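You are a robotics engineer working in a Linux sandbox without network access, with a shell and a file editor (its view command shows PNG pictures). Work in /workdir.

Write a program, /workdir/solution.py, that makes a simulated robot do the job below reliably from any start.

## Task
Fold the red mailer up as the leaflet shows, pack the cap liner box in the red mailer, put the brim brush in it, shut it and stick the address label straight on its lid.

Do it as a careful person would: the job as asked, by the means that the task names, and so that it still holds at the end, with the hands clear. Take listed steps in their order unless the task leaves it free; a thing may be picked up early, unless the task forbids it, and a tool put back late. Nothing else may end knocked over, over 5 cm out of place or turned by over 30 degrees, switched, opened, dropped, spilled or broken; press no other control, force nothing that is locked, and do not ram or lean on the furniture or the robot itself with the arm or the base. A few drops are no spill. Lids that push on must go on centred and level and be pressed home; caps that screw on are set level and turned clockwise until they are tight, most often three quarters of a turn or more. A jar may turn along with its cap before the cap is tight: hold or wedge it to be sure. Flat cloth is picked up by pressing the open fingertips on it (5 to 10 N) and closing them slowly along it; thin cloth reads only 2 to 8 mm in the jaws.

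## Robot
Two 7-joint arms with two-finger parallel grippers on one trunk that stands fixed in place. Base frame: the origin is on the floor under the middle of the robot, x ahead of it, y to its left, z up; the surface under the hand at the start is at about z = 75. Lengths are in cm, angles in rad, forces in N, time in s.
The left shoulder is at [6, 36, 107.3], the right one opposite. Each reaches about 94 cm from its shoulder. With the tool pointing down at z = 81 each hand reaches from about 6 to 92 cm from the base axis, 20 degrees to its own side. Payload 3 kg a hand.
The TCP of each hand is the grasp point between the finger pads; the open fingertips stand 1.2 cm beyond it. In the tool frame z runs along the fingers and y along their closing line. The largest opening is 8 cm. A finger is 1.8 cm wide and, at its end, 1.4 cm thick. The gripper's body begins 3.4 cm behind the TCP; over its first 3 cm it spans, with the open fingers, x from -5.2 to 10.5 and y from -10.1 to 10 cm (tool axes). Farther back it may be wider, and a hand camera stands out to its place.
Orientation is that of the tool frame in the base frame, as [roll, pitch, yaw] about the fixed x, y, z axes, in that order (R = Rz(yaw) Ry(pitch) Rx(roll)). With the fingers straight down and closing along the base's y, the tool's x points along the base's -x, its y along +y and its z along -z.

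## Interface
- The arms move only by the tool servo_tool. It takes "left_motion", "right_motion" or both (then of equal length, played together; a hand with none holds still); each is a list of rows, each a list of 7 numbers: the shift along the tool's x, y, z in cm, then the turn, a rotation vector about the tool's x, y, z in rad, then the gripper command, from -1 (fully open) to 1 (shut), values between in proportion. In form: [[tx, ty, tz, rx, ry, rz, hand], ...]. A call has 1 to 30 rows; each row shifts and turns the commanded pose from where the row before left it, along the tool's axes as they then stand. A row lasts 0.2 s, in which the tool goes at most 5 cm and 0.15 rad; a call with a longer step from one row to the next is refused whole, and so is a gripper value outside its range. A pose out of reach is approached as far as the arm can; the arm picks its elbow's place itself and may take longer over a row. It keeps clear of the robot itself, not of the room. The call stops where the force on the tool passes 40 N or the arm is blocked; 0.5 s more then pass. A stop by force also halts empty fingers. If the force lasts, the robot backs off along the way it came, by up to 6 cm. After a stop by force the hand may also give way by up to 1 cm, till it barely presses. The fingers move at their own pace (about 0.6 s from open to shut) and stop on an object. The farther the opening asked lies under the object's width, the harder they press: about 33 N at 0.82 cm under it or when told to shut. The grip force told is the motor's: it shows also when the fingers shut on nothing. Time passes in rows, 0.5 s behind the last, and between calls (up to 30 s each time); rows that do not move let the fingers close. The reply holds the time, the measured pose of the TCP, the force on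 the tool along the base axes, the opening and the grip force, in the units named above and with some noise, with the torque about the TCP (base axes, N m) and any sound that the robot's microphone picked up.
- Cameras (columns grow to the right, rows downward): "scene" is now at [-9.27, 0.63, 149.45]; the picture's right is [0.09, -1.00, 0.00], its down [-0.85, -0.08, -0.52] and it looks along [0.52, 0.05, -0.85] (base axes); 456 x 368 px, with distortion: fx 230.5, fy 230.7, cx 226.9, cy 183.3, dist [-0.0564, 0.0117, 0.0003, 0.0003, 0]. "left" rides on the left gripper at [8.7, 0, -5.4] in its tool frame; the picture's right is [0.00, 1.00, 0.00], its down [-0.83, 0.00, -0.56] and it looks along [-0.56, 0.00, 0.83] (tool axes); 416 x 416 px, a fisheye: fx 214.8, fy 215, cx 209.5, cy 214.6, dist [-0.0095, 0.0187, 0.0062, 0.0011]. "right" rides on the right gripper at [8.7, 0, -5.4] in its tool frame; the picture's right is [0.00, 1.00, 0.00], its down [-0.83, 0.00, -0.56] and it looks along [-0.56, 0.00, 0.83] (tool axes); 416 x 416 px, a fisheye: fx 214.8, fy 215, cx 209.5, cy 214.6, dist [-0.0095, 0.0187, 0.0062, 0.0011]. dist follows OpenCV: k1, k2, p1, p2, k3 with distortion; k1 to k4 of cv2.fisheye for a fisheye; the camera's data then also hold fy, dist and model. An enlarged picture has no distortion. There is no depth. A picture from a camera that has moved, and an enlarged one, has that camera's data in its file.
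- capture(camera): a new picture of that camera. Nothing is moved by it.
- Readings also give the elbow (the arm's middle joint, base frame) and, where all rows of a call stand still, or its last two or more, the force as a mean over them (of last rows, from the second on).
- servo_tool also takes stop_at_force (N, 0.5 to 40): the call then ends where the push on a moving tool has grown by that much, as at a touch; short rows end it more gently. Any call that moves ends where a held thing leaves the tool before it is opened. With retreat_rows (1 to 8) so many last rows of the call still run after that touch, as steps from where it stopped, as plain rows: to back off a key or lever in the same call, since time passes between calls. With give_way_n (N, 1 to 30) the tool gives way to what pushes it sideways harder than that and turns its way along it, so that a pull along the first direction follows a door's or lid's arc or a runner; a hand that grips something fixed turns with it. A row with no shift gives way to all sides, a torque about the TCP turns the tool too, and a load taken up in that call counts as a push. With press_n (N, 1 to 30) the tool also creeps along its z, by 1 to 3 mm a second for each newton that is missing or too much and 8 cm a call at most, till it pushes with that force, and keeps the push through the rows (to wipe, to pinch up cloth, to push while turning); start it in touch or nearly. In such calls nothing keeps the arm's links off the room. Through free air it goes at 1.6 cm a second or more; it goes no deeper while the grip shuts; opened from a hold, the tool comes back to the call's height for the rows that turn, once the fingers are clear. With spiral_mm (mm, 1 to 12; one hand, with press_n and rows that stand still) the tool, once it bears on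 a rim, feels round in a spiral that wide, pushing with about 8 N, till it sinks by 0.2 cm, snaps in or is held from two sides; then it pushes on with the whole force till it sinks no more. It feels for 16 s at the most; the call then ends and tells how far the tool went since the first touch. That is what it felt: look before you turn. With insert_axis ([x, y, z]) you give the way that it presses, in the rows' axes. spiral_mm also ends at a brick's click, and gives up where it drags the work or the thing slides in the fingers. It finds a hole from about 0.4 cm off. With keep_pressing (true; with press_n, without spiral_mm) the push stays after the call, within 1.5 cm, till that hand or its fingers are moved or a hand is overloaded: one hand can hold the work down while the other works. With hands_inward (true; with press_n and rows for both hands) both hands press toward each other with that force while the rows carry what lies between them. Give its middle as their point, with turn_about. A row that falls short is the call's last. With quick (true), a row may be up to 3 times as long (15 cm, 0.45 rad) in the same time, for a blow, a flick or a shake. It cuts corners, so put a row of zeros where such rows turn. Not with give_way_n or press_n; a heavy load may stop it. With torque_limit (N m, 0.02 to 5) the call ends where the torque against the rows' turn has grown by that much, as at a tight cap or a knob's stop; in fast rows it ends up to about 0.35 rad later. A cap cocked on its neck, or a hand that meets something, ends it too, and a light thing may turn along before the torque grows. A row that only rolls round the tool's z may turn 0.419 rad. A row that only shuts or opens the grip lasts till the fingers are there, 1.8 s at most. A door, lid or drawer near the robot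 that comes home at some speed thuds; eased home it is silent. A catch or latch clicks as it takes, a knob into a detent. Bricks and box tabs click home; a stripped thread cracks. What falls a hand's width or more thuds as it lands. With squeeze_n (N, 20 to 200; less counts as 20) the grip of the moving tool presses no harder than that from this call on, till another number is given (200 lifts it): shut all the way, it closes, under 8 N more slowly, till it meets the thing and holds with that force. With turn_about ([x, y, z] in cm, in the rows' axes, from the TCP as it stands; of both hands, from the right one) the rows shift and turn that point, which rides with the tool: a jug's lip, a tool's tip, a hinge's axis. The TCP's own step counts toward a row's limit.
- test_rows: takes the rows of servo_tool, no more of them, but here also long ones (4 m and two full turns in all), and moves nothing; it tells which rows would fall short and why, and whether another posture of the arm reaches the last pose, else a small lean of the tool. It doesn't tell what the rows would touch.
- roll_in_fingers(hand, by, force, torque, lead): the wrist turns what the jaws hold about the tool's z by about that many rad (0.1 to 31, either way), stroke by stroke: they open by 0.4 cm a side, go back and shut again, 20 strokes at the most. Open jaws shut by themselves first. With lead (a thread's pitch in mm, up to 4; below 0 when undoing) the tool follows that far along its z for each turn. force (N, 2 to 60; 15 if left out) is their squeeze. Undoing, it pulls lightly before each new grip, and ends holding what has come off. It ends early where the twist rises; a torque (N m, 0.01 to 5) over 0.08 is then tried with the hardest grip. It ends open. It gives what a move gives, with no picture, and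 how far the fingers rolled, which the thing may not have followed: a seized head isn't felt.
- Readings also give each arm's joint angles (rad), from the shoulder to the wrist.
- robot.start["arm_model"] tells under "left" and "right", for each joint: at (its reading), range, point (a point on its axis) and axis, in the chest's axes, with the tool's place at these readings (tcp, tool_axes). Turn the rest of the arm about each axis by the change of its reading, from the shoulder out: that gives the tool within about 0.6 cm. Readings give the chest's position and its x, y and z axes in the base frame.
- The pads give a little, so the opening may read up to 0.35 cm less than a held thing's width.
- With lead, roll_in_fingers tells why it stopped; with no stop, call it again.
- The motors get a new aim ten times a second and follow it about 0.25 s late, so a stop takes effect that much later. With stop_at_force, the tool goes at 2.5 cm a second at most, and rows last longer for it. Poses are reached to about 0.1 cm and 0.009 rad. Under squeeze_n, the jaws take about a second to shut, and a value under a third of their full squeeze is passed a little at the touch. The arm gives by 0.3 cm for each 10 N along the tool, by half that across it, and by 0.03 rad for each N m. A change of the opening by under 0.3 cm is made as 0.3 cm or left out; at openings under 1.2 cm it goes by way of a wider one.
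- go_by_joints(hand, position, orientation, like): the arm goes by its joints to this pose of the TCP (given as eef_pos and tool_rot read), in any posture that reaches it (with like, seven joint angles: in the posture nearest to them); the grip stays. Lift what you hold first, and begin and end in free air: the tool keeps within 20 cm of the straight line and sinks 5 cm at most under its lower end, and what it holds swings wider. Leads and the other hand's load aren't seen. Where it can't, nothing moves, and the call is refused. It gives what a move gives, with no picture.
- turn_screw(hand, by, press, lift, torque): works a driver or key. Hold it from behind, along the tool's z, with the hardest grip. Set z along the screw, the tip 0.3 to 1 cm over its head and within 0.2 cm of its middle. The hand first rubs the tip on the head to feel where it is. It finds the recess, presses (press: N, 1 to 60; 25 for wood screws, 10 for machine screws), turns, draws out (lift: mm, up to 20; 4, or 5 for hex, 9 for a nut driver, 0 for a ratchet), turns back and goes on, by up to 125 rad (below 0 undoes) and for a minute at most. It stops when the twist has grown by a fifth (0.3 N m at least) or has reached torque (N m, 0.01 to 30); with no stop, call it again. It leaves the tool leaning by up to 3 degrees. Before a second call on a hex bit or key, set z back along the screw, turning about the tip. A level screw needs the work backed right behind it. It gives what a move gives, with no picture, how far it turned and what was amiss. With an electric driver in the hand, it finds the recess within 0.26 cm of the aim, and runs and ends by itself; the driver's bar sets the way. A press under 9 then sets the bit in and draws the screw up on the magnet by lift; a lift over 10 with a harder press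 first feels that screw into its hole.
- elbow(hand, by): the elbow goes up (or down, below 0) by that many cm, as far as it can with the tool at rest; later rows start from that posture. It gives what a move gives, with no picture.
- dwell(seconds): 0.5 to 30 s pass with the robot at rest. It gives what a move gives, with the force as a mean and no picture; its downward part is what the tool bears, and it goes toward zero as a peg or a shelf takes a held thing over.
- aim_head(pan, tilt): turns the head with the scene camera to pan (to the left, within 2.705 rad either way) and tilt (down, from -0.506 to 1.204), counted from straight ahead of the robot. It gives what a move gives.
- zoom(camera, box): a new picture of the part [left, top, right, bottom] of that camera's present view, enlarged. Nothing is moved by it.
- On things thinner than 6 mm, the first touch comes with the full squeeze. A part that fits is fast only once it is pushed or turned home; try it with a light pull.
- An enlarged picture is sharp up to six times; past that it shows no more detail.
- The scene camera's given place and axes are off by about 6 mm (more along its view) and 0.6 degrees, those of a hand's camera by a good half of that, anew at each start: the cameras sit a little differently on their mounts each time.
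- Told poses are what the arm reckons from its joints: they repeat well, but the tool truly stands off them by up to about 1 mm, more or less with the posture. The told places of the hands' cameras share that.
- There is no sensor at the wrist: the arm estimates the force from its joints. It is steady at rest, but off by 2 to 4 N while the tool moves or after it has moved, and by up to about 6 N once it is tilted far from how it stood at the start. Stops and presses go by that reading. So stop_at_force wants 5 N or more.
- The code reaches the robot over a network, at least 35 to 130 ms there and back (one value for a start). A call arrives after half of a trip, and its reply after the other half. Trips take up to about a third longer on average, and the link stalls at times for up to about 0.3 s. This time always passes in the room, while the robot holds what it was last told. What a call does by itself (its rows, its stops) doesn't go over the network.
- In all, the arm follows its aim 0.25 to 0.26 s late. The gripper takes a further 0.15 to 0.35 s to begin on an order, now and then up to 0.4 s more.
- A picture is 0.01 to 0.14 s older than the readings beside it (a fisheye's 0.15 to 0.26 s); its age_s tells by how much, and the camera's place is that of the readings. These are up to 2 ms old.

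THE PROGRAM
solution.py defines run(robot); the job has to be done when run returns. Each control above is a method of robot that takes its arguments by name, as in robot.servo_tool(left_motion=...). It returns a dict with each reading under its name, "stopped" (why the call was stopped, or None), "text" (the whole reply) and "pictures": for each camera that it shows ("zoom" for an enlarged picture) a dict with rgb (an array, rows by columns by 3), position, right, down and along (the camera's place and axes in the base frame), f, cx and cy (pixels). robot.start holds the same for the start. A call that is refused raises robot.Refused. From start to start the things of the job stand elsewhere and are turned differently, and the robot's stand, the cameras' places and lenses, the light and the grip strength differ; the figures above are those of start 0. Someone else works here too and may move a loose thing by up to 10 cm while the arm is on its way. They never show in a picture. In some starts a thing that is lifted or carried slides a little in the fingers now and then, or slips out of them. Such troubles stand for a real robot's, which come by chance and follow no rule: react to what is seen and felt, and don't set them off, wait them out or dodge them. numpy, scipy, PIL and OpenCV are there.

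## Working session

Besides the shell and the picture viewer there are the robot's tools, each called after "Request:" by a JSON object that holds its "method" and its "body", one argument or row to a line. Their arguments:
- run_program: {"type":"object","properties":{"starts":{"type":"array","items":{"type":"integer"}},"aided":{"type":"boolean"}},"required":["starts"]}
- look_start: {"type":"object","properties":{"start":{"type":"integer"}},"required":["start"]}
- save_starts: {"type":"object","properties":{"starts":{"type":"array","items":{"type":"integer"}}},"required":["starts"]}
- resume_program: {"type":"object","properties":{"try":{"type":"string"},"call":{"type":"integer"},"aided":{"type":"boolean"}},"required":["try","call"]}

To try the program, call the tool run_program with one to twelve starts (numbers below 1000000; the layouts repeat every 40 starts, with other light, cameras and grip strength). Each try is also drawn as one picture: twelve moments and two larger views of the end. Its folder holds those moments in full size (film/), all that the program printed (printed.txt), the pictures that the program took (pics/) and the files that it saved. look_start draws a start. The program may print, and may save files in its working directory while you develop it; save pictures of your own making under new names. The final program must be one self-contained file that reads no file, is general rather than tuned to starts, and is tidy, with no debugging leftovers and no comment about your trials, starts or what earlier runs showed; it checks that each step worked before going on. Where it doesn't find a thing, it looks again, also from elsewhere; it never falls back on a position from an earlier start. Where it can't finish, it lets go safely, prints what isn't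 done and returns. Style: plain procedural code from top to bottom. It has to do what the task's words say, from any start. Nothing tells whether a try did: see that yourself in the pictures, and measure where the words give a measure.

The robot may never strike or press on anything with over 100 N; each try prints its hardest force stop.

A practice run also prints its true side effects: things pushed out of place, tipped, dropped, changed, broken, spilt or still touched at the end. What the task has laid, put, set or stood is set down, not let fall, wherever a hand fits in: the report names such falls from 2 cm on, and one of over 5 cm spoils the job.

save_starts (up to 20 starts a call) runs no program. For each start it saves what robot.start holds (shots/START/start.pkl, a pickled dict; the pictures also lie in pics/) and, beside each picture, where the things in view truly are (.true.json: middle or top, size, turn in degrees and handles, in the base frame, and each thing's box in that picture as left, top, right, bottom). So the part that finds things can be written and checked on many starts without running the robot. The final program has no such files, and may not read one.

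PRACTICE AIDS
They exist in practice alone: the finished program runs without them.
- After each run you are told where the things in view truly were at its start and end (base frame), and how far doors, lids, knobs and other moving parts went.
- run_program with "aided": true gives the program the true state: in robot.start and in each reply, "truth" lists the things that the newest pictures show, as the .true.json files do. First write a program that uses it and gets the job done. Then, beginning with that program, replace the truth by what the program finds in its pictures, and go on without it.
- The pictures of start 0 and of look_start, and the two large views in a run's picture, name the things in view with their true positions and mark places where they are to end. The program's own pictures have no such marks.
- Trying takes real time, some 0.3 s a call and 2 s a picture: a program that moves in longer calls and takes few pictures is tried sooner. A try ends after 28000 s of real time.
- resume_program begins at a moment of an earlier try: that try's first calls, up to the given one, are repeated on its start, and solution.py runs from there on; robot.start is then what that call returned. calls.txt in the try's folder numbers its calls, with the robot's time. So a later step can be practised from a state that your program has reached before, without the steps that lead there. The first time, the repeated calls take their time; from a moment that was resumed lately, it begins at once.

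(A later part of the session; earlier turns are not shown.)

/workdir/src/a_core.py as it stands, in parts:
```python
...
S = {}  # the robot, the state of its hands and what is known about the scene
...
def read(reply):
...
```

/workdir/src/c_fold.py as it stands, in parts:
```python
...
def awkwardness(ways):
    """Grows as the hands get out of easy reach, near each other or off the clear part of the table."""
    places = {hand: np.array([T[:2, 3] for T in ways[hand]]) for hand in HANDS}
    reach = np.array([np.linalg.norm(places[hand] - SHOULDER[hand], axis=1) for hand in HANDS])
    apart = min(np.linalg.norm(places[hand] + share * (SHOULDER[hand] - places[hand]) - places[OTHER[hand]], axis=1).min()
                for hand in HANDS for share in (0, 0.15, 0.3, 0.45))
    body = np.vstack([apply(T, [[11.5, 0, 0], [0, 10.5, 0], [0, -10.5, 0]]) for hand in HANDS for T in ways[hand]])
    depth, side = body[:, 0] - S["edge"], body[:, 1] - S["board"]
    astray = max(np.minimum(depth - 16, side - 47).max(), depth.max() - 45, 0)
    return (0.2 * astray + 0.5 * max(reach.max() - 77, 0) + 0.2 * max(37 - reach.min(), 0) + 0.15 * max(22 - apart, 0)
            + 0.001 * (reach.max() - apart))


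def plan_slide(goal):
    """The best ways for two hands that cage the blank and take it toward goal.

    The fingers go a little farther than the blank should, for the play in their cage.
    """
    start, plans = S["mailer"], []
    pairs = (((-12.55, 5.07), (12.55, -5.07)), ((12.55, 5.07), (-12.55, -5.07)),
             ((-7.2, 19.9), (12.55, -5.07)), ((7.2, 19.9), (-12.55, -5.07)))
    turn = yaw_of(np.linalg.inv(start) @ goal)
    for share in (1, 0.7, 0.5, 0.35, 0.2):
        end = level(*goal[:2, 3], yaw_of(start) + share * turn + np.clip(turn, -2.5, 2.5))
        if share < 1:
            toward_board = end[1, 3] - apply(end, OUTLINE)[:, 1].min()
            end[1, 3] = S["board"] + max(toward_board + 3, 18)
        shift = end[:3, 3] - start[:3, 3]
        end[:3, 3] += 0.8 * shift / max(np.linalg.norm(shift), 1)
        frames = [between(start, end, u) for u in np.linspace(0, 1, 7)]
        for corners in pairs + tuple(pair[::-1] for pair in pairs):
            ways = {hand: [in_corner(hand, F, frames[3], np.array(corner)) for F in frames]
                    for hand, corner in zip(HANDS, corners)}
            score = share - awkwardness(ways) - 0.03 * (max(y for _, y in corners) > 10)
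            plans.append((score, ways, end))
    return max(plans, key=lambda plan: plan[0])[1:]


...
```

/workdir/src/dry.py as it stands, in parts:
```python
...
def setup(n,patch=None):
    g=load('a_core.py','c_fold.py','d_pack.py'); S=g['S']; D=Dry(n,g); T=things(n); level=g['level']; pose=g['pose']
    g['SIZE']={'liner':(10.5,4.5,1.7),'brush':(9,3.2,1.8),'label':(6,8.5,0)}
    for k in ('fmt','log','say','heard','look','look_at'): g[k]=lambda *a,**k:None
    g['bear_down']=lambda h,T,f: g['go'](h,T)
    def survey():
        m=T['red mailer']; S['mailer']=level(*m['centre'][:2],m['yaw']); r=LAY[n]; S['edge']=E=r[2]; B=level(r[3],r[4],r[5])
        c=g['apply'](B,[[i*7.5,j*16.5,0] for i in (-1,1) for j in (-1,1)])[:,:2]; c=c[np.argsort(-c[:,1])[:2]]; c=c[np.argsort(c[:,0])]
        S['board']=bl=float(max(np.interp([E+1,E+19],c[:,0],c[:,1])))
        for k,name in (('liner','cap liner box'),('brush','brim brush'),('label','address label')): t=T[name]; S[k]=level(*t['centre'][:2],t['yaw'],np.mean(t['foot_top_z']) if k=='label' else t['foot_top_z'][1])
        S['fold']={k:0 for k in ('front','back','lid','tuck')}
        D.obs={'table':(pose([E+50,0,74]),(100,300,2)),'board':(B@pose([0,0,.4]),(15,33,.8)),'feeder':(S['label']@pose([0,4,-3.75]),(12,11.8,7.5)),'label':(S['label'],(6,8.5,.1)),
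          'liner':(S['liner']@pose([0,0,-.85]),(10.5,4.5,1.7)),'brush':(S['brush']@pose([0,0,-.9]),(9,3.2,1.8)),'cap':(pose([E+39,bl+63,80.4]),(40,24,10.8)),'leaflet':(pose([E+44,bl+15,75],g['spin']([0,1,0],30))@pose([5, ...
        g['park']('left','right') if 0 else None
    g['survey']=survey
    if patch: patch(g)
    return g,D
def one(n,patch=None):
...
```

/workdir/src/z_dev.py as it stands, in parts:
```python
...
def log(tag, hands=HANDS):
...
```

```bash
cd /workdir/src; cat > /tmp/d7.py <<'E'
import sys; sys.path.insert(0,'/workdir/src')
import dry, numpy as np, os
os.environ['ONLY']='f'
def patch(g):
    ps=g['plan_slide']; S=g['S']
    def p(goal):
        w,e=ps(goal)
        print(' ',np.round(S['mailer'][:2,3],1),round(g['yaw_of'](S['mailer'])),'->',np.round(e[:2,3],1),round(g['yaw_of'](e)),'awk',round(g['awkwardness'](w),2),{h:[round(np.linalg.norm(T[:2,3]-g['SHOULDER'][h])) for T in w[h][::3]] for h in w})
        return w,e
    g['plan_slide']=p
for n in sys.argv[1:]: print(dry.one(int(n),patch)[:300])
E
OMP_NUM_THREADS=1 python /tmp/d7.py 7 32 2 29; grep -A3 "\[at" ../runs/076_start7*/log.txt | head -0; cd ..; ./tape 076_start7 15 57 | grep -E "^(22|24|34|36|46|48|57) " | cut -c1-200
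```

```text
  [67.1 25.5] 54 -> [56.9 16.6] 23 awk 0.04 {'left': [50, 50, 51], 'right': [74, 65, 58]}
  [56.9 16.6] 23 -> [58.  17.6] -2 awk 0.49 {'left': [51, 57, 62], 'right': [58, 59, 61]}
  [58.  17.6] -2 -> [57.4 23.9] -92 awk 1.64 {'left': [40, 47, 59], 'right': [80, 70, 64]}
7 E50 bl-1 t132: slide_to_edge.move L:cap 0.4 2 | slide_to_edge.move near -0.5 (5, 4) | slide_to_edge.move farR 0.2  | slide_to_edge.move MISSR -16.1 q | lift_front.hold_down near -2.7 (5, 1) | lift_front.travel MISSR -20.1 q | lift_front.travel near -8.2 (5, 4) | lift_front.go MISSR -19.8 q2 | lift
  [57.  14.2] -156 -> [46.7 11.1] -107 awk 0.55 {'left': [62, 51, 40], 'right': [56, 54, 54]}
  [46.7 11.1] -107 -> [48.1 10.1] -87 awk 0.07 {'left': [40, 38, 37], 'right': [54, 56, 59]}
32 E40 bl-13 t115: slide_to_edge.move L:cap 0.4 2 | lift_front.travel near 1.6 (5, 1) | swing_base.go near 2.3 (5, 3) | crease_back.go near 0.3 (5, 5)
  [63.2 31. ] -79 -> [51.7 28.4] -92 awk 0.86 {'left': [62, 58, 53], 'right': [74, 69, 64]}
  [51.7 28.4] -92 -> [53.1 28.7] -87 awk 0.04 {'left': [53, 54, 54], 'right': [64, 64, 65]}
2 E45 bl5 t117: slide_to_edge.move L:cap -1.7 2 | lift_front.travel near 2.2 (5, 1) | swing_base.go near -2.1 (5, 4) | swing_base.lift_off near -0.0 (5, 4) | crease_back.go near 1.9 (5, 5)
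  [56.1 30.8] -79 -> [46.8 26.9] -92 awk 0.44 {'left': [55, 52, 48], 'right': [69, 64, 60]}
29 E40 bl3 t107: slide_to_edge.move L:cap -1.5 2 | swing_base.go near -0.0 (5, 4) | crease_front.go tightL -29.7  | crease_back.go near 1.6 (5, 5)
22 servo n19 L*[8.3,21.2,0.2] f[-1,1,-0] m[-0.3,-0.0,0.0] w0.0 R*[-16.3,-5.3,0.1] f[0,-2,-1] m[0.3,0.0,0.1] w0.0  @[59.2,23.6]28 
24 dwell n0 L[8.3,21.2,16.2] f[0,0,0] m[-0.2,-0.1,0.1] w0.0 R[-16.3,-5.3,16.2] f[-0,-3,-1] m[0.3,-0.1,0.2] w0.0  @[59.2,23.6]28 
34 servo n12 L*[14.1,6.1,0.2] f[0,1,-1] m[-0.3,0.0,0.1] w0.0 R*[-14.7,-6.0,0.1] f[1,-1,0] m[0.1,0.2,0.2] w0.0  @[57.8,23.1]6 
36 dwell n0 L[14.2,6.1,16.2] f[1,-0,-1] m[-0.1,-0.0,0.1] w0.0 R[-14.7,-5.9,16.2] f[-1,-2,0] m[0.2,-0.0,-0.1] w0.0  @[57.8,23.1]6 
46 servo n7 L*[15.1,5.8,0.2] f[0,2,-0] m[-0.3,-0.0,0.0] w0.0 R*[-13.9,-5.8,0.2] f[1,-1,-2] m[0.1,0.1,-0.1] w0.0  @[56.9,23.3]-11 
48 dwell n0 L[15.1,5.8,16.2] f[0,-0,-0] m[-0.2,-0.1,0.1] w0.0 R[-13.8,-5.9,16.2] f[1,-1,-0] m[0.0,0.1,0.1] w0.0  @[56.9,23.3]-11 
57 servo n8 L*[-13.9,6.9,1.7] f[1,1,-0] m[-0.2,-0.0,0.1] w0.0 R*[13.9,-7.0,2.8] f[0,-2,-1] m[0.3,0.1,-0.1] w0.0  @[56.9,23.3]-11 
```

```bash
cd /workdir/src; python - <<'E'
s=open('c_fold.py').read()
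s=s.replace("0.5 * max(reach.max() - 77, 0) + 0.2","0.5 * max(reach.max() - 76, 0) ** 2 + 0.2").replace("max(toward_board + 3, 18)","max(toward_board + 3, 16)")
open('c_fold.py','w').write(s)
E
OMP_NUM_THREADS=1 python /tmp/d7.py 7; OMP_NUM_THREADS=1 ONLY=f python dry.py | grep -E "slide|MISS"; ./mk
```

```text
  [67.1 25.5] 54 -> [56.9 15.6] 23 awk 0.04 {'left': [50, 50, 51], 'right': [74, 65, 57]}
  [56.9 15.6] 23 -> [58.  14.7] -2 awk 0.22 {'left': [51, 57, 62], 'right': [57, 57, 58]}
  [58.  14.7] -2 -> [57.3 16.9] -22 awk 0.83 {'left': [62, 65, 68], 'right': [58, 61, 63]}
  [57.3 16.9] -22 -> [57.5 23.9] -92 awk 0.05 {'left': [42, 50, 59], 'right': [74, 67, 64]}
7 E50 bl-1 t139: slide_to_edge.move near 1.5 (5, 4) | slide_to_edge.move R:feeder 0.3 2 | lift_front.travel near 1.7 (5, 1) | swing_base.go near -1.5 (5, 4) | swing_base.lift_off near 0.7 (5, 4) | crease_back.go near 2.2 (5, 5)
slide_to_edge L:cap 6 2:-1.72 29:-1.5 11:-0.5 30:-0.5 32:0.4 24:0.6
slide_to_edge near 1 7:1.5(5, 4)
slide_to_edge R:feeder 3 9:0.12 36:0.2 7:0.3
```

Request:
{"method": "run_program", "body": {
  "starts": [6,7,33,13,36,32],
  "aided": true
}}

```text
start 6: the program ran to its end; ended at 492 s after 289 calls; force stops 1, the hardest at 40 N; side effects: none; picture: runs/077_start6/film.png
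truly, at the start (base frame, cm): red mailer middle [59.9, 22.1, 75.1], turned -124.0 degrees; cap liner box middle [69.7, -11.5, 76.6], turned 85.0 degrees; red mailer inside top [60.2, 21.9, 75.3], turned -124.0 degrees; brim brush middle [77.2, -12.1, 76.7], turned 85.0 degrees; address label middle [58.7, -10.7, 83.3], turned 85.0 degrees; cap brush middle [70.9, -32.8, 76.6], turned -62.0 degrees; label feeder middle [54.7, -10.4, 79.5], turned 85.0 degrees; parcel board middle [64.3, -11.1, 75.4], turned 85.0 degrees; red mailer left front ear middle [59.1, 34.9, 75.1], turned to -0.0 degrees (shut 90.0, open 0.0); lint roller roll middle [72.2, -50.7, 77.6], turned to 0.0 degrees (shut 0.0, open 360.0); red mailer front wall middle [53.3, 26.5, 75.1], turned to 0.0 degrees (shut 90.0, open 0.0); red mailer left outer wall middle [66.3, 31.6, 75.1], turned to -0.0 degrees (shut 90.0, open 0.0); sponge middle [89.0, -38.5, 76.6]; red mailer left wall top middle [68.1, 34.4, 75.1], turned to -0.0 degrees (shut 90.0, open 0.0); red mailer left inner wall middle [70.0, 37.1, 75.1], turned to -0.0 degrees (shut 90.0, open 0.0); red mailer right lid wing middle [67.7, 5.5, 75.1], turned to 0.0 degrees (shut 90.0, open 0.0)
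truly, at the end (base frame, cm): red mailer middle [50.3, 39.3, 75.1], turned -93.0 degrees; cap liner box middle [50.8, 27.9, 79.5], turned 80.0 degrees; red mailer inside top [50.7, 39.3, 75.3], turned -93.0 degrees; brim brush middle [77.2, -12.1, 76.7], turned 85.0 degrees; address label middle [58.7, -10.7, 83.3], turned 85.0 degrees; parcel board middle [64.3, -11.1, 75.4], turned 85.0 degrees; label feeder middle [54.7, -10.4, 79.5], turned 85.0 degrees; mailer leaflet middle [96.4, 6.5, 88.3], turned -100.0 degrees; cap brush middle [70.9, -32.8, 76.6], turned -62.0 degrees; lint roller roll middle [72.2, -50.7, 77.6], turned to 0.0 degrees (shut 0.0, open 360.0); lint roller middle [71.5, -55.8, 77.6], turned 82.0 degrees; sponge middle [89.0, -38.5, 76.6]; spray bottle trigger middle [108.7, -35.1, 97.5], turned to -0.0 degrees (shut 0.0, open 20.0)
truly, parts that move: red mailer left front ear turns from 90 (shut) to 0 (open) degrees: -0 at the start, -16.9 to 148.7 on the way, 89.4 at the end; lint roller roll turns from 0 (shut) to 360 (open) degrees: 0 at the start, 0 to 0 on the way, 0 at the end; red mailer front wall turns from 90 (shut) to 0 (open) degrees: 0 at the start, 0 to 144.2 on the way, 89.9 at the end; red mailer left outer wall turns from 90 (shut) to 0 (open) degrees: -0 at the start, -1.4 to 90.5 on the way, 89.6 at the end; red mailer left wall top turns from 90 (shut) to 0 (open) degrees: -0 at the start, -0 to 80.3 on the way, 80.3 at the end; red mailer left inner wall turns from 90 (shut) to 0 (open) degrees: -0 at the start, -0 to 109.5 on the way, 98.9 at the end; red mailer right lid wing turns from 90 (shut) to 0 (open) degrees: 0 at the start, 0 to 155.7 on the way, 90.4 at the end; red mailer right inner wall turns from 90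 (shut) to 0 (open) degrees: -0 at the start, -0 to 99.4 on the way, 85.1 at the end

start 7: the program ran to its end; ended at 607 s after 384 calls; force stops 1, the hardest at 40 N; side effects: none; picture: runs/077_start7/film.png
truly, at the start (base frame, cm): red mailer middle [67.1, 25.5, 75.1], turned 54.0 degrees; cap liner box middle [67.4, -8.7, 76.6], turned -82.0 degrees; red mailer inside top [66.7, 25.7, 75.3], turned 54.0 degrees; brim brush middle [60.0, -9.7, 76.7], turned -82.0 degrees; address label middle [78.3, -7.2, 83.3], turned -82.0 degrees; parcel board middle [72.8, -7.9, 75.4], turned -82.0 degrees; cap brush middle [80.9, -32.8, 76.6], turned -62.0 degrees; label feeder middle [82.4, -6.6, 79.5], turned -82.0 degrees; red mailer left lid wing middle [48.8, 27.1, 75.1], turned to 0.0 degrees (shut 90.0, open 0.0); red mailer left back ear middle [54.8, 21.9, 75.1], turned to 0.0 degrees (shut 90.0, open 0.0); red mailer lid middle [54.3, 34.8, 75.1], turned to -0.0 degrees (shut 90.0, open 0.0); red mailer back wall middle [60.6, 30.2, 75.1], turned to -0.0 degrees (shut 90.0, open 0.0); red mailer left outer wall middle [60.3, 16.3, 75.1], turned to -0.0 degrees (shut 90.0, open 0.0); red mailer left wall top middle [58.4, 13.5, 75.1], turned to -0.0 degrees (shut 90.0, open 0.0); red mailer tuck flap middle [48.3, 39.1, 75.1], turned to -0.0 degrees (shut 90.0, open 0.0); red mailer left inner wall middle [56.4, 10.9, 75.1], turned to -0.0 degrees (shut 90.0, open 0.0)
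truly, at the end (base frame, cm): address label middle [57.9, 23.5, 81.2], turned -89.0 degrees; red mailer left wall top middle [57.1, 34.0, 81.3], turned to 80.4 degrees (shut 90.0, open 0.0); red mailer right wall top middle [57.4, 17.9, 81.2], turned to 94.6 degrees (shut 90.0, open 0.0); red mailer left outer wall middle [57.1, 34.3, 78.2], turned to 89.6 degrees (shut 90.0, open 0.0); red mailer right outer wall middle [57.4, 17.6, 78.2], turned to 89.6 degrees (shut 90.0, open 0.0); red mailer right lid wing middle [57.5, 18.8, 78.8], turned to 91.4 degrees (shut 90.0, open 0.0); red mailer left inner wall middle [57.1, 33.6, 78.4], turned to 98.8 degrees (shut 90.0, open 0.0); red mailer lid middle [57.3, 26.0, 81.0], turned to 91.5 degrees (shut 90.0, open 0.0); red mailer front wall middle [52.3, 25.9, 78.2], turned to 89.2 degrees (shut 90.0, open 0.0); red mailer tuck flap middle [52.6, 25.9, 78.1], turned to 88.1 degrees (shut 90.0, open 0.0); red mailer back wall middle [62.1, 26.0, 78.2], turned to 91.2 degrees (shut 90.0, open 0.0); parcel board middle [72.9, -7.9, 75.4], turned -82.0 degrees; label feeder middle [82.5, -6.6, 79.5], turned -82.0 degrees; box lid middle [86.3, 60.8, 85.0], turned -88.0 degrees; baseball cap middle [87.2, 61.4, 79.9], its own corners [[72.3, 67.9, 76.5], [73.3, 53.0, 76.3], [94.3, 53.8, 76.5], [100.0, 70.7, 81.2]], 68% lying open; baseball cap middle [86.9, 61.4, 79.6], its own corners [[73.3, 68.6, 75.6], [73.9, 53.2, 75.6], [94.7, 55.3, 76.4], [94.8, 68.8, 76.6]], 70% lying open
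truly, parts that move: red mailer left lid wing turns from 90 (shut) to 0 (open) degrees: 0 at the start, 0 to 156.2 on the way, 90 at the end; red mailer left back ear turns from 90 (shut) to 0 (open) degrees: 0 at the start, -18.2 to 146.6 on the way, 89.4 at the end; red mailer lid turns from 90 (shut) to 0 (open) degrees: -0 at the start, -75.9 to 91.5 on the way, 91.5 at the end; red mailer back wall turns from 90 (shut) to 0 (open) degrees: -0 at the start, -0.1 to 144.6 on the way, 91.2 at the end; red mailer left outer wall turns from 90 (shut) to 0 (open) degrees: -0 at the start, -1.3 to 90.5 on the way, 89.6 at the end; red mailer left wall top turns from 90 (shut) to 0 (open) degrees: -0 at the start, -0.9 to 80.5 on the way, 80.4 at the end; red mailer tuck flap turns from 90 (shut) to 0 (open) degrees: -0 at the start, -1.2 to 116.9 on the way, 88.1 at the end; red mailer left inner wall turns from 90 (shut) to 0 (open) degrees: -0 at the start, -0.5 to 109.8 on the way, 98.8 at the end

start 33: the program ran to its end; ended at 314 s after 185 calls; force stops 3, the hardest at 40 N; side effects: parcel front is still touched; parcel left side is still touched; parcel left inner is still touched; parcel left roll is still touched; picture: runs/077_start33/film.png
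truly, at the start (base frame, cm): red mailer middle [63.9, 7.2, 75.1], turned -70.0 degrees; cap liner box middle [68.6, -24.7, 76.6], turned -94.0 degrees; red mailer inside top [64.3, 7.3, 75.3], turned -70.0 degrees; brim brush middle [61.2, -24.3, 76.7], turned -94.0 degrees; address label middle [79.7, -25.5, 83.3], turned -94.0 degrees; red mailer left back ear middle [67.8, 19.4, 75.1], turned to 0.0 degrees (shut 90.0, open 0.0); red mailer left wall top middle [58.8, 21.0, 75.1], turned to -0.0 degrees (shut 90.0, open 0.0); red mailer left inner wall middle [57.7, 24.1, 75.1], turned to -0.0 degrees (shut 90.0, open 0.0); red mailer left outer wall middle [60.0, 17.9, 75.1], turned to -0.0 degrees (shut 90.0, open 0.0); red mailer left lid wing middle [75.4, 21.4, 75.1], turned to 0.0 degrees (shut 90.0, open 0.0); red mailer left front ear middle [53.1, 14.0, 75.1], turned to -0.0 degrees (shut 90.0, open 0.0); red mailer back wall middle [71.4, 9.9, 75.1], turned to -0.0 degrees (shut 90.0, open 0.0); red mailer lid middle [78.7, 12.6, 75.1], turned to -0.0 degrees (shut 90.0, open 0.0); box lid middle [86.3, 45.8, 85.0], turned -88.0 degrees; red mailer front wall middle [56.5, 4.4, 75.1], turned to 0.0 degrees (shut 90.0, open 0.0); red mailer tuck flap middle [85.7, 15.1, 75.1], turned to -0.0 degrees (shut 90.0, open 0.0)
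truly, at the end (base frame, cm): red mailer middle [56.6, 2.4, 75.2], turned -90.0 degrees; red mailer inside top [57.0, 2.4, 75.3], turned -90.0 degrees; brim brush middle [61.2, -24.3, 76.7], turned -94.0 degrees; address label middle [79.7, -25.5, 83.3], turned -94.0 degrees; red mailer left outer wall middle [56.6, 10.7, 78.2], turned to 90.0 degrees (shut 90.0, open 0.0); red mailer left inner wall middle [56.6, 10.0, 78.5], turned to 110.2 degrees (shut 90.0, open 0.0); red mailer left front ear middle [53.8, 10.4, 78.1], turned to 89.5 degrees (shut 90.0, open 0.0); red mailer left wall top middle [56.6, 10.4, 81.4], turned to 68.8 degrees (shut 90.0, open 0.0); red mailer right front ear middle [53.8, -5.8, 78.1], turned to 86.5 degrees (shut 90.0, open 0.0); red mailer left back ear middle [59.8, 10.4, 78.4], turned to 89.5 degrees (shut 90.0, open 0.0); red mailer front wall middle [51.6, 2.4, 78.2], turned to 89.6 degrees (shut 90.0, open 0.0); red mailer right outer wall middle [56.6, -8.8, 76.4], turned to 23.1 degrees (shut 90.0, open 0.0); red mailer right back ear middle [59.9, -5.9, 78.4], turned to 81.9 degrees (shut 90.0, open 0.0); red mailer right wall top middle [56.6, -11.9, 77.7], turned to 1.2 degrees (shut 90.0, open 0.0); red mailer back wall middle [62.0, 2.4, 78.2], turned to 80.1 degrees (shut 90.0, open 0.0); red mailer left lid wing middle [63.2, 11.8, 85.8], turned to 0.3 degrees (shut 90.0, open 0.0)
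truly, parts that move: red mailer left back ear turns from 90 (shut) to 0 (open) degrees: 0 at the start, -14.7 to 146.3 on the way, 89.5 at the end; red mailer left wall top turns from 90 (shut) to 0 (open) degrees: -0 at the start, -0 to 70.2 on the way, 68.8 at the end; red mailer left inner wall turns from 90 (shut) to 0 (open) degrees: -0 at the start, -0 to 114.9 on the way, 110.2 at the end; red mailer left outer wall turns from 90 (shut) to 0 (open) degrees: -0 at the start, -1 to 90.5 on the way, 90 at the end; red mailer left lid wing turns from 90 (shut) to 0 (open) degrees: 0 at the start, -0.1 to 1.4 on the way, 0.3 at the end; red mailer left front ear turns from 90 (shut) to 0 (open) degrees: -0 at the start, -16.7 to 151.1 on the way, 89.5 at the end; red mailer back wall turns from 90 (shut) to 0 (open) degrees: -0 at the start, -0 to 143.3 on the way, 80.1 at the end; red mailer lid turns from 90 (shut) to 0 (open) degrees: -0 at the start, -0 to 10.8 on the way, 1.9 at the end

start 13: the program ran to its end; ended at 612 s after 362 calls; force stops 2, the hardest at 40 N; side effects: none; picture: runs/077_start13/film.png
truly, at the start (base frame, cm): red mailer middle [55.5, 21.4, 75.1], turned -93.0 degrees; cap liner box middle [57.3, -14.8, 76.6], turned 179.0 degrees; red mailer inside top [55.9, 21.4, 75.3], turned -93.0 degrees; brim brush middle [57.4, -7.3, 76.7], turned 179.0 degrees; address label middle [57.2, -25.9, 83.3], turned 179.0 degrees; red mailer back wall middle [63.5, 20.9, 75.1], turned to -0.0 degrees (shut 90.0, open 0.0); red mailer front wall middle [47.6, 21.8, 75.1], turned to 0.0 degrees (shut 90.0, open 0.0); label feeder middle [57.1, -29.9, 79.5], turned 179.0 degrees; red mailer left outer wall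 middle [56.1, 32.8, 75.1], turned to -0.0 degrees (shut 90.0, open 0.0); red mailer left back ear middle [63.9, 31.1, 75.1], turned to 0.0 degrees (shut 90.0, open 0.0); red mailer left front ear middle [48.3, 31.9, 75.1], turned to -0.0 degrees (shut 90.0, open 0.0); red mailer right outer wall middle [54.9, 10.0, 75.1], turned to -0.0 degrees (shut 90.0, open 0.0); red mailer right back ear middle [62.7, 10.8, 75.1], turned to 0.0 degrees (shut 90.0, open 0.0); red mailer left wall top middle [56.3, 36.1, 75.1], turned to -0.0 degrees (shut 90.0, open 0.0); red mailer right front ear middle [47.1, 11.7, 75.1], turned to -0.0 degrees (shut 90.0, open 0.0); parcel board middle [57.2, -20.3, 75.4], turned 179.0 degrees
truly, at the end (base frame, cm): brim brush middle [53.8, 5.4, 75.9], turned -72.0 degrees; address label middle [52.5, 19.9, 81.2], turned -89.0 degrees; red mailer left wall top middle [51.9, 30.8, 81.3], turned to 90.1 degrees (shut 90.0, open 0.0); red mailer right wall top middle [52.2, 14.7, 81.2], turned to 94.7 degrees (shut 90.0, open 0.0); red mailer left outer wall middle [51.9, 31.1, 78.2], turned to 89.5 degrees (shut 90.0, open 0.0); red mailer right outer wall middle [52.2, 14.4, 78.2], turned to 89.6 degrees (shut 90.0, open 0.0); red mailer right lid wing middle [52.4, 15.6, 78.8], turned to 91.4 degrees (shut 90.0, open 0.0); red mailer left inner wall middle [51.9, 30.4, 78.3], turned to 89.3 degrees (shut 90.0, open 0.0); red mailer lid middle [52.1, 22.7, 81.0], turned to 91.5 degrees (shut 90.0, open 0.0); red mailer front wall middle [47.1, 22.6, 78.2], turned to 89.2 degrees (shut 90.0, open 0.0); red mailer tuck flap middle [47.4, 22.6, 78.1], turned to 88.1 degrees (shut 90.0, open 0.0); red mailer back wall middle [56.9, 22.9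, 78.2], turned to 91.2 degrees (shut 90.0, open 0.0); parcel board middle [57.3, -20.3, 75.4], turned 179.0 degrees; label feeder middle [57.1, -29.9, 79.5], turned 179.0 degrees; box lid middle [81.3, 60.8, 85.0], turned -88.0 degrees; baseball cap middle [82.2, 61.4, 79.9], its own corners [[67.3, 67.9, 76.5], [68.3, 53.0, 76.3], [89.3, 53.8, 76.5], [95.0, 70.7, 81.2]], 68% lying open
truly, parts that move: red mailer back wall turns from 90 (shut) to 0 (open) degrees: -0 at the start, -0 to 148.4 on the way, 91.2 at the end; red mailer front wall turns from 90 (shut) to 0 (open) degrees: 0 at the start, 0 to 145 on the way, 89.2 at the end; red mailer left outer wall turns from 90 (shut) to 0 (open) degrees: -0 at the start, -0 to 90.4 on the way, 89.5 at the end; red mailer left back ear turns from 90 (shut) to 0 (open) degrees: 0 at the start, -27.8 to 147.3 on the way, 89.4 at the end; red mailer left front ear turns from 90 (shut) to 0 (open) degrees: -0 at the start, -18.7 to 152.4 on the way, 89.4 at the end; red mailer right outer wall turns from 90 (shut) to 0 (open) degrees: -0 at the start, -0.3 to 90.4 on the way, 89.6 at the end; red mailer right back ear turns from 90 (shut) to 0 (open) degrees: 0 at the start, -27.8 to 146.8 on the way, 89.4 at the end; red mailer left wall top turns from 90 (shut) to 0 (open) degrees: -0 at the start, -0 to 93.4 on the way, 90.1 at the end

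start 36: the program ran to its end; ended at 511 s after 299 calls; force stops 2, the hardest at 46 N; side effects: parcel liners is still touched; parcel right inner is still touched; picture: runs/077_start36/film.png
truly, at the start (base frame, cm): red mailer middle [56.3, 17.3, 75.1], turned -58.0 degrees; cap liner box middle [69.4, -17.5, 76.6], turned 90.0 degrees; red mailer inside top [56.6, 17.5, 75.3], turned -58.0 degrees; brim brush middle [76.9, -17.5, 76.7], turned 90.0 degrees; address label middle [58.3, -17.6, 83.3], turned 90.0 degrees; label feeder middle [54.3, -17.6, 79.5], turned 90.0 degrees; parcel board middle [63.9, -17.6, 75.4], turned 90.0 degrees; red mailer left outer wall middle [50.3, 27.0, 75.1], turned to -0.0 degrees (shut 90.0, open 0.0); red mailer left front ear middle [44.3, 21.8, 75.1], turned to -0.0 degrees (shut 90.0, open 0.0); red mailer left wall top middle [48.5, 29.9, 75.1], turned to -0.0 degrees (shut 90.0, open 0.0); red mailer front wall middle [49.5, 13.1, 75.1], turned to 0.0 degrees (shut 90.0, open 0.0); red mailer left back ear middle [57.6, 30.0, 75.1], turned to 0.0 degrees (shut 90.0, open 0.0); red mailer left inner wall middle [46.8, 32.7, 75.1], turned to -0.0 degrees (shut 90.0, open 0.0); red mailer back wall middle [63.1, 21.4, 75.1], turned to -0.0 degrees (shut 90.0, open 0.0); red mailer left lid wing middle [64.7, 33.5, 75.1], turned to 0.0 degrees (shut 90.0, open 0.0); red mailer right front ear middle [54.9, 4.5, 75.1], turned to -0.0 degrees (shut 90.0, open 0.0)
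truly, at the end (base frame, cm): red mailer middle [51.6, 25.3, 75.2], turned -92.0 degrees; cap liner box middle [52.1, 22.3, 82.8], turned 73.0 degrees; red mailer inside top [52.0, 25.3, 75.4], turned -92.0 degrees; brim brush middle [76.9, -17.5, 76.7], turned 90.0 degrees; address label middle [58.3, -17.6, 83.3], turned 90.0 degrees; red mailer right inner wall middle [51.2, 16.8, 81.4], turned to 81.5 degrees (shut 90.0, open 0.0); red mailer right wall top middle [51.1, 13.9, 80.8], turned to 34.8 degrees (shut 90.0, open 0.0); red mailer right front ear middle [48.2, 17.3, 78.2], turned to 85.8 degrees (shut 90.0, open 0.0); red mailer right back ear middle [54.8, 17.5, 78.5], turned to 98.3 degrees (shut 90.0, open 0.0); red mailer right outer wall middle [51.2, 15.4, 77.8], turned to 58.9 degrees (shut 90.0, open 0.0); red mailer front wall middle [46.3, 25.5, 78.1], turned to 84.8 degrees (shut 90.0, open 0.0); red mailer right lid wing middle [61.0, 17.9, 85.1], turned to 91.3 degrees (shut 90.0, open 0.0); red mailer back wall middle [57.1, 25.1, 78.3], turned to 77.0 degrees (shut 90.0, open 0.0); red mailer lid middle [62.1, 25.0, 83.1], turned to -54.2 degrees (shut 90.0, open 0.0); red mailer left front ear middle [48.7, 33.6, 78.3], turned to 84.5 degrees (shut 90.0, open 0.0); red mailer left back ear middle [55.3, 33.5, 78.5], turned to 82.7 degrees (shut 90.0, open 0.0)
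truly, parts that move: red mailer left outer wall turns from 90 (shut) to 0 (open) degrees: -0 at the start, -1.3 to 90.5 on the way, 47.1 at the end; red mailer left front ear turns from 90 (shut) to 0 (open) degrees: -0 at the start, -18.8 to 147.2 on the way, 84.5 at the end; red mailer left wall top turns from 90 (shut) to 0 (open) degrees: -0 at the start, -0 to 68.8 on the way, 37.2 at the end; red mailer front wall turns from 90 (shut) to 0 (open) degrees: 0 at the start, 0 to 145 on the way, 84.8 at the end; red mailer left back ear turns from 90 (shut) to 0 (open) degrees: 0 at the start, -15.8 to 147.9 on the way, 82.7 at the end; red mailer left inner wall turns from 90 (shut) to 0 (open) degrees: -0 at the start, -0 to 118.2 on the way, 68.5 at the end; red mailer back wall turns from 90 (shut) to 0 (open) degrees: -0 at the start, -0 to 143.6 on the way, 77 at the end; red mailer left lid wing turns from 90 (shut) to 0 (open) degrees: 0 at the start, 0 to 158.5 on the way, 91.9 at the end

start 32: the program ran to its end; ended at 599 s after 363 calls; force stops 1, the hardest at 40 N; side effects: none; picture: runs/077_start32/film.png
truly, at the start (base frame, cm): red mailer middle [57.0, 14.2, 75.1], turned -156.0 degrees; cap liner box middle [56.9, -22.0, 76.6], turned -72.0 degrees; red mailer inside top [57.2, 13.8, 75.3], turned -156.0 degrees; brim brush middle [49.8, -24.3, 76.7], turned -72.0 degrees; address label middle [67.4, -18.7, 83.3], turned -72.0 degrees; red mailer front wall middle [53.8, 21.4, 75.1], turned to 0.0 degrees (shut 90.0, open 0.0); red mailer right front ear middle [44.6, 17.1, 75.1], turned to -0.0 degrees (shut 90.0, open 0.0); red mailer right outer wall middle [46.7, 9.5, 75.1], turned to -0.0 degrees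 (shut 90.0, open 0.0); red mailer right wall top middle [43.6, 8.1, 75.1], turned to -0.0 degrees (shut 90.0, open 0.0); red mailer back wall middle [60.3, 6.9, 75.1], turned to -0.0 degrees (shut 90.0, open 0.0); red mailer left front ear middle [63.1, 25.5, 75.1], turned to -0.0 degrees (shut 90.0, open 0.0); red mailer right back ear middle [51.0, 2.9, 75.1], turned to 0.0 degrees (shut 90.0, open 0.0); red mailer right inner wall middle [40.6, 6.8, 75.1], turned to -0.0 degrees (shut 90.0, open 0.0); red mailer left outer wall middle [67.4, 18.9, 75.1], turned to -0.0 degrees (shut 90.0, open 0.0); parcel board middle [62.1, -20.4, 75.4], turned -72.0 degrees; red mailer left back ear middle [69.5, 11.2, 75.1], turned to 0.0 degrees (shut 90.0, open 0.0)
truly, at the end (base frame, cm): address label middle [50.9, 11.3, 81.2], turned -90.0 degrees; red mailer left wall top middle [50.6, 21.9, 81.3], turned to 83.8 degrees (shut 90.0, open 0.0); red mailer right wall top middle [50.7, 5.9, 81.2], turned to 94.7 degrees (shut 90.0, open 0.0); red mailer left outer wall middle [50.6, 22.2, 78.2], turned to 89.6 degrees (shut 90.0, open 0.0); red mailer right outer wall middle [50.7, 5.5, 78.2], turned to 89.6 degrees (shut 90.0, open 0.0); red mailer left inner wall middle [50.6, 21.5, 78.4], turned to 95.5 degrees (shut 90.0, open 0.0); red mailer right lid wing middle [50.8, 6.7, 78.8], turned to 91.3 degrees (shut 90.0, open 0.0); red mailer lid middle [50.7, 13.9, 81.0], turned to 91.5 degrees (shut 90.0, open 0.0); red mailer front wall middle [45.7, 13.9, 78.2], turned to 89.2 degrees (shut 90.0, open 0.0); red mailer tuck flap middle [46.0, 13.9, 78.1], turned to 88.1 degrees (shut 90.0, open 0.0); red mailer back wall middle [55.5, 13.9, 78.2], turned to 91.3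 degrees (shut 90.0, open 0.0); parcel board middle [62.1, -20.4, 75.4], turned -72.0 degrees; label feeder middle [71.3, -17.4, 79.5], turned -72.0 degrees; box lid middle [76.3, 50.8, 85.0], turned -88.0 degrees; baseball cap middle [77.2, 51.4, 79.9], its own corners [[62.3, 58.0, 76.5], [63.3, 43.0, 76.3], [84.3, 43.8, 76.5], [90.0, 60.7, 81.2]], 68% lying open; baseball cap middle [76.9, 51.4, 79.6], its own corners [[63.3, 58.6, 75.6], [63.9, 43.2, 75.6], [84.7, 45.3, 76.4], [84.8, 58.9, 76.6]], 70% lying open
truly, parts that move: red mailer front wall turns from 90 (shut) to 0 (open) degrees: 0 at the start, 0 to 144.8 on the way, 89.2 at the end; red mailer right front ear turns from 90 (shut) to 0 (open) degrees: -0 at the start, -18.4 to 151.7 on the way, 89.4 at the end; red mailer right outer wall turns from 90 (shut) to 0 (open) degrees: -0 at the start, -0.1 to 90.4 on the way, 89.6 at the end; red mailer right wall top turns from 90 (shut) to 0 (open) degrees: -0 at the start, -0.2 to 98.3 on the way, 94.7 at the end; red mailer back wall turns from 90 (shut) to 0 (open) degrees: -0 at the start, -0 to 149.4 on the way, 91.3 at the end; red mailer left front ear turns from 90 (shut) to 0 (open) degrees: -0 at the start, -18.4 to 151.2 on the way, 89.4 at the end; red mailer right back ear turns from 90 (shut) to 0 (open) degrees: 0 at the start, -30.9 to 146.1 on the way, 89.4 at the end; red mailer right inner wall turns from 90 (shut) to 0 (open) degrees: -0 at the start, -0 to 99.5 on the way, 84.6 at the end
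```

```bash
cd /workdir; ./ll 6 "STOP|SETBACK|CLICK|!!|>>|\[at|<|drift|cage|^liner|^brush|^label" | cut -c1-165
```

```text
== 077_start13 362 612.0 s zo
[at 0.8 1.1 -93] #15 d[0.00,0.00]-0.0 
[at 3.1 -0.2 -91] #27 d[0.00,-0.00]0.0 
  STOP 39 stopped in row 1 (right hand): the force on the tool passed its limit at 40 N (the readings are from after the
  STOP 76 stopped in row 8 (left hand): the force on the tool passed its limit at 40 N (the readings are from after the 
  drift left [0.238,0.006] 139.3
[cage] #177 L[-7.2,-1.2,3.2] f[1,-0,2] w2.7 d[-0.10,0.00]0.0 Lb=91 Lo=90 Lt=93 Li=58 
  STOP 178 stopped in row 4 (left hand): the held thing left the tool; the commanded pose is now the measured one
  >> 186 heard: click
CLICK True
[cage] #207 R[7.1,-1.2,3.3] f[2,4,4] w2.65 d[-0.09,0.30]-0.0 B=89 Rf=89 Rb=89 Ro=90 Rt=99 Ri=52 
  STOP 210 stopped in row 2 (right hand): the held thing left the tool; the commanded pose is now the measured one
  >> 216 heard: click
CLICK True
  STOP 297 stopped in row 10 (left hand): the held thing left the tool; the commanded pose is now the measured one
liner [-1.09,0.72,2.00] -177.0
brush [17.33,1.40,1.80] 17.0
label [2.81,0.35,6.20] -0.0
== 077_start32 363 598.9 s zo
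[at -7.5 3.6 -156] #15 d[0.00,-0.00]0.0 
[at 4.7 0.3 -110] #27 d[0.00,0.00]0.0 
[at 3.0 -0.7 -91] #39 d[0.00,0.00]0.0 
  STOP 87 stopped in row 8 (left hand): the force on the tool passed its limit at 40 N (the readings are from after the 
  drift left [0.217,0.002] 156.7
[cage] #188 L[-7.2,-1.2,3.3] f[-2,-0,6] w2.58 d[0.00,0.00]0.0 Lf=90 Lb=93 Lo=90 Lt=95 Li=56 
  STOP 191 stopped in row 2 (left hand): the held thing left the tool; the commanded pose is now the measured one
  >> 193 heard: click
CLICK True
[cage] #214 R[7.2,-1.2,3.3] f[3,-2,5] w2.76 d[0.00,0.30]0.0 B=90 tuck=-0 Rf=89 Rb=89 Ro=89 Rt=98 Ri=51 
  >> 217 heard: click
  STOP 217 stopped in row 2 (right hand): the held thing left the tool; the commanded pose is now the measured one
CLICK True
liner [0.70,0.30,2.00] -1.0
brush [0.00,0.10,3.80] 1.0
label [2.60,0.30,6.20] 0.0
== 077_start33 185 314.0 s se
[at -5.4 -0.3 -70] #15 d[0.00,-0.00]0.0 
[at 2.9 0.2 -89] #27 d[0.00,0.00]-0.0 
  drift left [0.343,0.003] 148.6
  drift left [0.301,0.003] 197.0
[cage] #162 L[-7.1,-1.3,3.2] f[0,0,3] w2.75 d[0.00,0.00]0.0 B=80 Lf=90 Lb=90 Lo=90 Lt=68 Li=85 
  STOP 167 stopped in row 3 (left hand): the held thing left the tool; the commanded pose is now the measured one
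  STOP 179 stopped in row 8 (left hand): the force on the tool passed its limit at 40 N (the readings are from after the 
  STOP 184 stopped in row 11 (left hand): the force on the tool passed its limit at 40 N (the readings are from after the
  STOP 185 stopped in row 6 (left hand): the force on the tool passed its limit at 40 N (the readings are from after the 
[SETBACK a hand could not go its way] #185 L[-7.7,-1.0,2.0] f[-1,-0,1] w1.01 R[5.7,-4.8,4.2] f[0,1,-0] w0.29 d[0.20,0.10]0.0 Li=110 
move:184 < go:191 < latch_side:588 < erect_sides:649
liner [27.10,12.00,2.50] -4.0
brush [26.70,4.60,2.60] -4.0
label [27.90,23.10,8.30] -4.0
== 077_start36 299 511.3 s se
[at -4.9 3.3 -58] #15 d[0.00,0.00]-0.0 
[at 3.3 -0.5 -89] #27 d[0.00,0.00]-0.0 
  drift left [0.216,0.004] 219.5
  drift right [0.250,0.002] 232.7
[cage] #160 L[-7.2,-1.1,3.3] f[-5,1,3] w2.56 d[0.00,0.00]0.0 Lf=90 Lb=90 Lo=90 Lt=67 Li=86 
  STOP 175 stopped in row 2 (left hand): the held thing left the tool; the commanded pose is now the measured one
CLICK False
[cage] #207 R[7.3,-1.1,3.3] f[2,-0,6] w2.53 d[-0.06,0.19]-0.0 Rf=89 Rb=91 Ro=89 Rt=74 Ri=81 
  STOP 224 stopped in row 4 (right hand): the held thing left the tool; the commanded pose is now the measured one
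  STOP 233 stopped in row 4 (right hand): the held thing left the tool; the commanded pose is now the measured one
CLICK False
  STOP 298 stopped in row 9 (right hand): the force on the tool passed its limit at 45 N (the readings are from after the
  STOP 299 stopped in row 4 (right hand): the force on the tool passed its limit at 46 N (the readings are from after the
[SETBACK a hand could not go its way] #299 L[-19.6,3.1,26.0] f[-1,1,0] w4.94 R[7.1,-0.3,7.0] f[-3,-1,5] w4.45 d[0.20,0.11]0.0 Rb=98 Ro=59 Rt=35 Ri=82 
move:184 < go:191 < pack:827 < run:911
liner [2.98,0.60,9.10] 165.0
brush [41.89,26.78,2.60] -178.0
label [42.64,8.19,8.30] -178.0
== 077_start6 289 492.1 s se
[at -7.7 0.2 -124] #15 d[0.00,0.00]-0.0 
[at 2.6 0.1 -84] #27 d[-0.00,0.00]-0.0 
[cage] #176 L[-7.2,-1.2,3.3] f[-3,1,2] w2.55 d[0.00,-0.10]0.0 Lf=90 Lb=90 Lo=90 Lt=73 Li=80 
  STOP 180 stopped in row 5 (left hand): the force on the tool passed its limit at 40 N (the readings are from after the 
  >> 189 heard: click
CLICK True
[cage] #210 R[7.0,-1.2,3.4] f[4,-2,6] w2.55 d[-0.15,0.48]-0.0 B=89 tuck=-1 Rf=90 Rb=90 Ro=90 Rt=99 Ri=52 
  >> 213 heard: click
  STOP 213 stopped in row 2 (right hand): the held thing left the tool; the commanded pose is now the measured one
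CLICK True
  !! 289 left hand out of reach, approached as far as the arm can row 17 (row 17: the arm is stretched; short by 1.6 cm and 0.0 rad)
[SETBACK a hand could not go its way] #289 L[48.4,26.3,26.1] f[0,1,-1] w5.3 R[83.6,-1.8,27.8] f[1,-1,1] w5.07 d[0.00,0.00]-0.0 
move:184 < go:191 < travel:205 < pack:817
liner [11.36,1.10,8.90] 173.0
brush [49.92,29.55,2.60] 178.0
label [49.49,11.01,8.30] 178.0
== 077_start7 384 607.0 s zo
[at -29.2 2.4 54] #15 d[0.00,0.00]0.0 
[at -18.3 -6.7 27] #27 d[0.00,0.00]0.0 
[at -13.5 -8.1 5] #39 d[0.00,0.00]-0.0 
[at -10.4 -6.1 -11] #51 d[0.00,0.00]-0.0 
[at 3.7 0.9 -89] #63 d[0.00,0.00]-0.0 
  drift left [0.213,0.003] 111.7
  drift right [0.259,0.004] 237.1
[cage] #196 L[-7.2,-1.2,3.2] f[0,0,2] w2.69 d[0.00,0.00]0.0 Lb=89 Lo=90 Lt=76 Li=77 
  STOP 200 stopped in row 5 (left hand): the force on the tool passed its limit at 40 N (the readings are from after the 
  >> 209 heard: click
CLICK True
[cage] #230 R[7.1,-1.2,3.3] f[3,2,3] w2.74 d[-0.09,0.30]-0.0 tuck=-0 Rf=89 Rb=89 Ro=89 Rt=98 Ri=51 
  STOP 233 stopped in row 3 (right hand): the held thing left the tool; the commanded pose is now the measured one
  >> 239 heard: click
CLICK True
  drift right [0.174,0.002] 606.9
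liner [-0.39,0.41,2.00] 1.0
brush [0.00,0.20,3.80] -0.0
label [2.51,0.56,6.25] -0.0
10:57:19
```

```bash
cd /workdir; for r in 077_start33 077_start36 077_start6 077_start7 077_start13 077_start32 076_start3; do echo "== $r"; python - $r <<'E'
import sys,re,glob
t=open(glob.glob(f'/workdir/runs/{sys.argv[1]}/log.txt')[0]).read().split('CLICK')[0]
out=[]
for l in t.split('\n'):
    m=re.match(r'\[(\w+).*?#(\d+)',l)
    v=re.findall(r' ([FB]=\S+|lid=\S+)',l)
    if m and (v or m.group(1) in('F','B')):
        f=re.search(r'L\[.*?\] f(\[.*?\])',l)
        out.append(f"{m.group(1)}#{m.group(2)} "+' '.join(v)+(f.group(1) if m.group(1) in 'FB' else ''))
print(' | '.join(out))
E
done
```

```text
== 077_start33
lifted#34 F=52 | astride#39 F=56 | pinch#40 F=62 | hold#47 F=60 | swung#49 F=24 B=51 lid=2 | carried#54 F=62 B=39 | look#61 F=50 | F#67 F=141[-3,-11,15] | look#74 F=84 | B#78 B=140[-3,7,12] | look#87 B=81 | grab#91 F=90 B=79 | raised#114 B=70 | look#123 F=85 | grab#127 F=90 | look#158 B=81 | cage#162 B=80
== 077_start36
lifted#33 F=56 | astride#38 F=58 | pinch#39 F=62 | carried#42 F=61 | swung#47 F=25 B=49 lid=4 | carried#52 F=61 B=39 | look#59 F=50 lid=2 | F#65 F=141[-2,-6,13] | look#72 F=85 | B#76 B=140[-1,9,10] | look#85 B=81 | grab#89 F=90 | carried#94 B=79 | raised#112 B=72 | look#121 F=85 | grab#125 F=90 | raised#148 B=68 | look#156 B=81
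== 077_start6
lifted#33 F=57 | astride#38 F=60 | pinch#39 F=62 | carried#42 F=60 | swung#48 F=24 B=49 lid=4 | carried#53 F=62 B=38 | look#60 F=50 | F#66 F=141[-3,-8,14] | look#73 F=84 | B#77 B=140[-1,7,12] | look#86 B=81 | grab#90 F=90 | carried#95 B=79 | look#102 F=84 | grab#106 F=90 | raised#128 B=72 | look#137 F=85 | grab#141 F=90 | raised#164 B=70 | look#172 B=82
== 077_start7
lifted#69 F=54 | astride#74 F=57 | pinch#75 F=62 | carried#78 F=60 | swung#83 F=24 B=50 lid=3 | carried#88 F=62 B=39 | look#95 F=50 | F#101 F=141[-2,-8,18] | look#108 F=85 | B#112 B=140[0,11,11] | look#121 B=82 | grab#125 F=90 | carried#130 B=80 | raised#148 B=72 | look#157 F=85 | grab#161 F=90 | raised#184 B=70 | look#192 B=82
== 077_start13
lifted#33 F=56 | astride#38 F=58 | pinch#40 F=62 | swung#48 F=26 B=50 lid=2 | carried#53 F=62 B=38 | look#60 F=51 | F#66 F=141[-3,-9,15] | look#73 F=85 | B#78 B=142[-2,5,22] | look#87 F=83 B=84 | grab#91 F=90 B=83 | look#103 F=85 | grab#107 F=90 | ears#124 B=81 | raised#129 B=74 | look#138 F=85 | grab#142 F=90 | look#173 B=85 | press#186 B=87
== 077_start32
lifted#46 F=55 | astride#51 F=58 | pinch#52 F=62 | carried#55 F=60 | swung#60 F=24 B=51 lid=2 | carried#65 F=62 B=39 | look#72 F=50 | F#77 F=141[-5,-9,17] | look#84 F=85 | B#89 B=143[-3,8,25] | look#98 F=80 B=85 | grab#102 F=90 | carried#107 B=83 | look#114 F=85 | grab#118 F=90 | raised#140 B=75 | look#149 F=85 | grab#153 F=90 | raised#176 B=73 | look#184 B=86 | press#193 B=87
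== 076_start3
lifted#33 F=55 | astride#38 F=56 | pinch#39 F=62 | hold#45 F=60 | swung#47 F=24 B=51 lid=2 | carried#52 F=62 B=39 | look#59 F=50 lid=0 | F#65 F=142[-1,-10,16] | look#72 F=85 | B#76 B=140[-1,8,13] | look#85 B=81 | grab#89 F=90 | carried#94 B=79 | look#101 F=85 | grab#105 F=90 | raised#127 B=72 | look#136 F=86 | grab#140 F=90 | raised#163 B=69 | look#171 B=82
```

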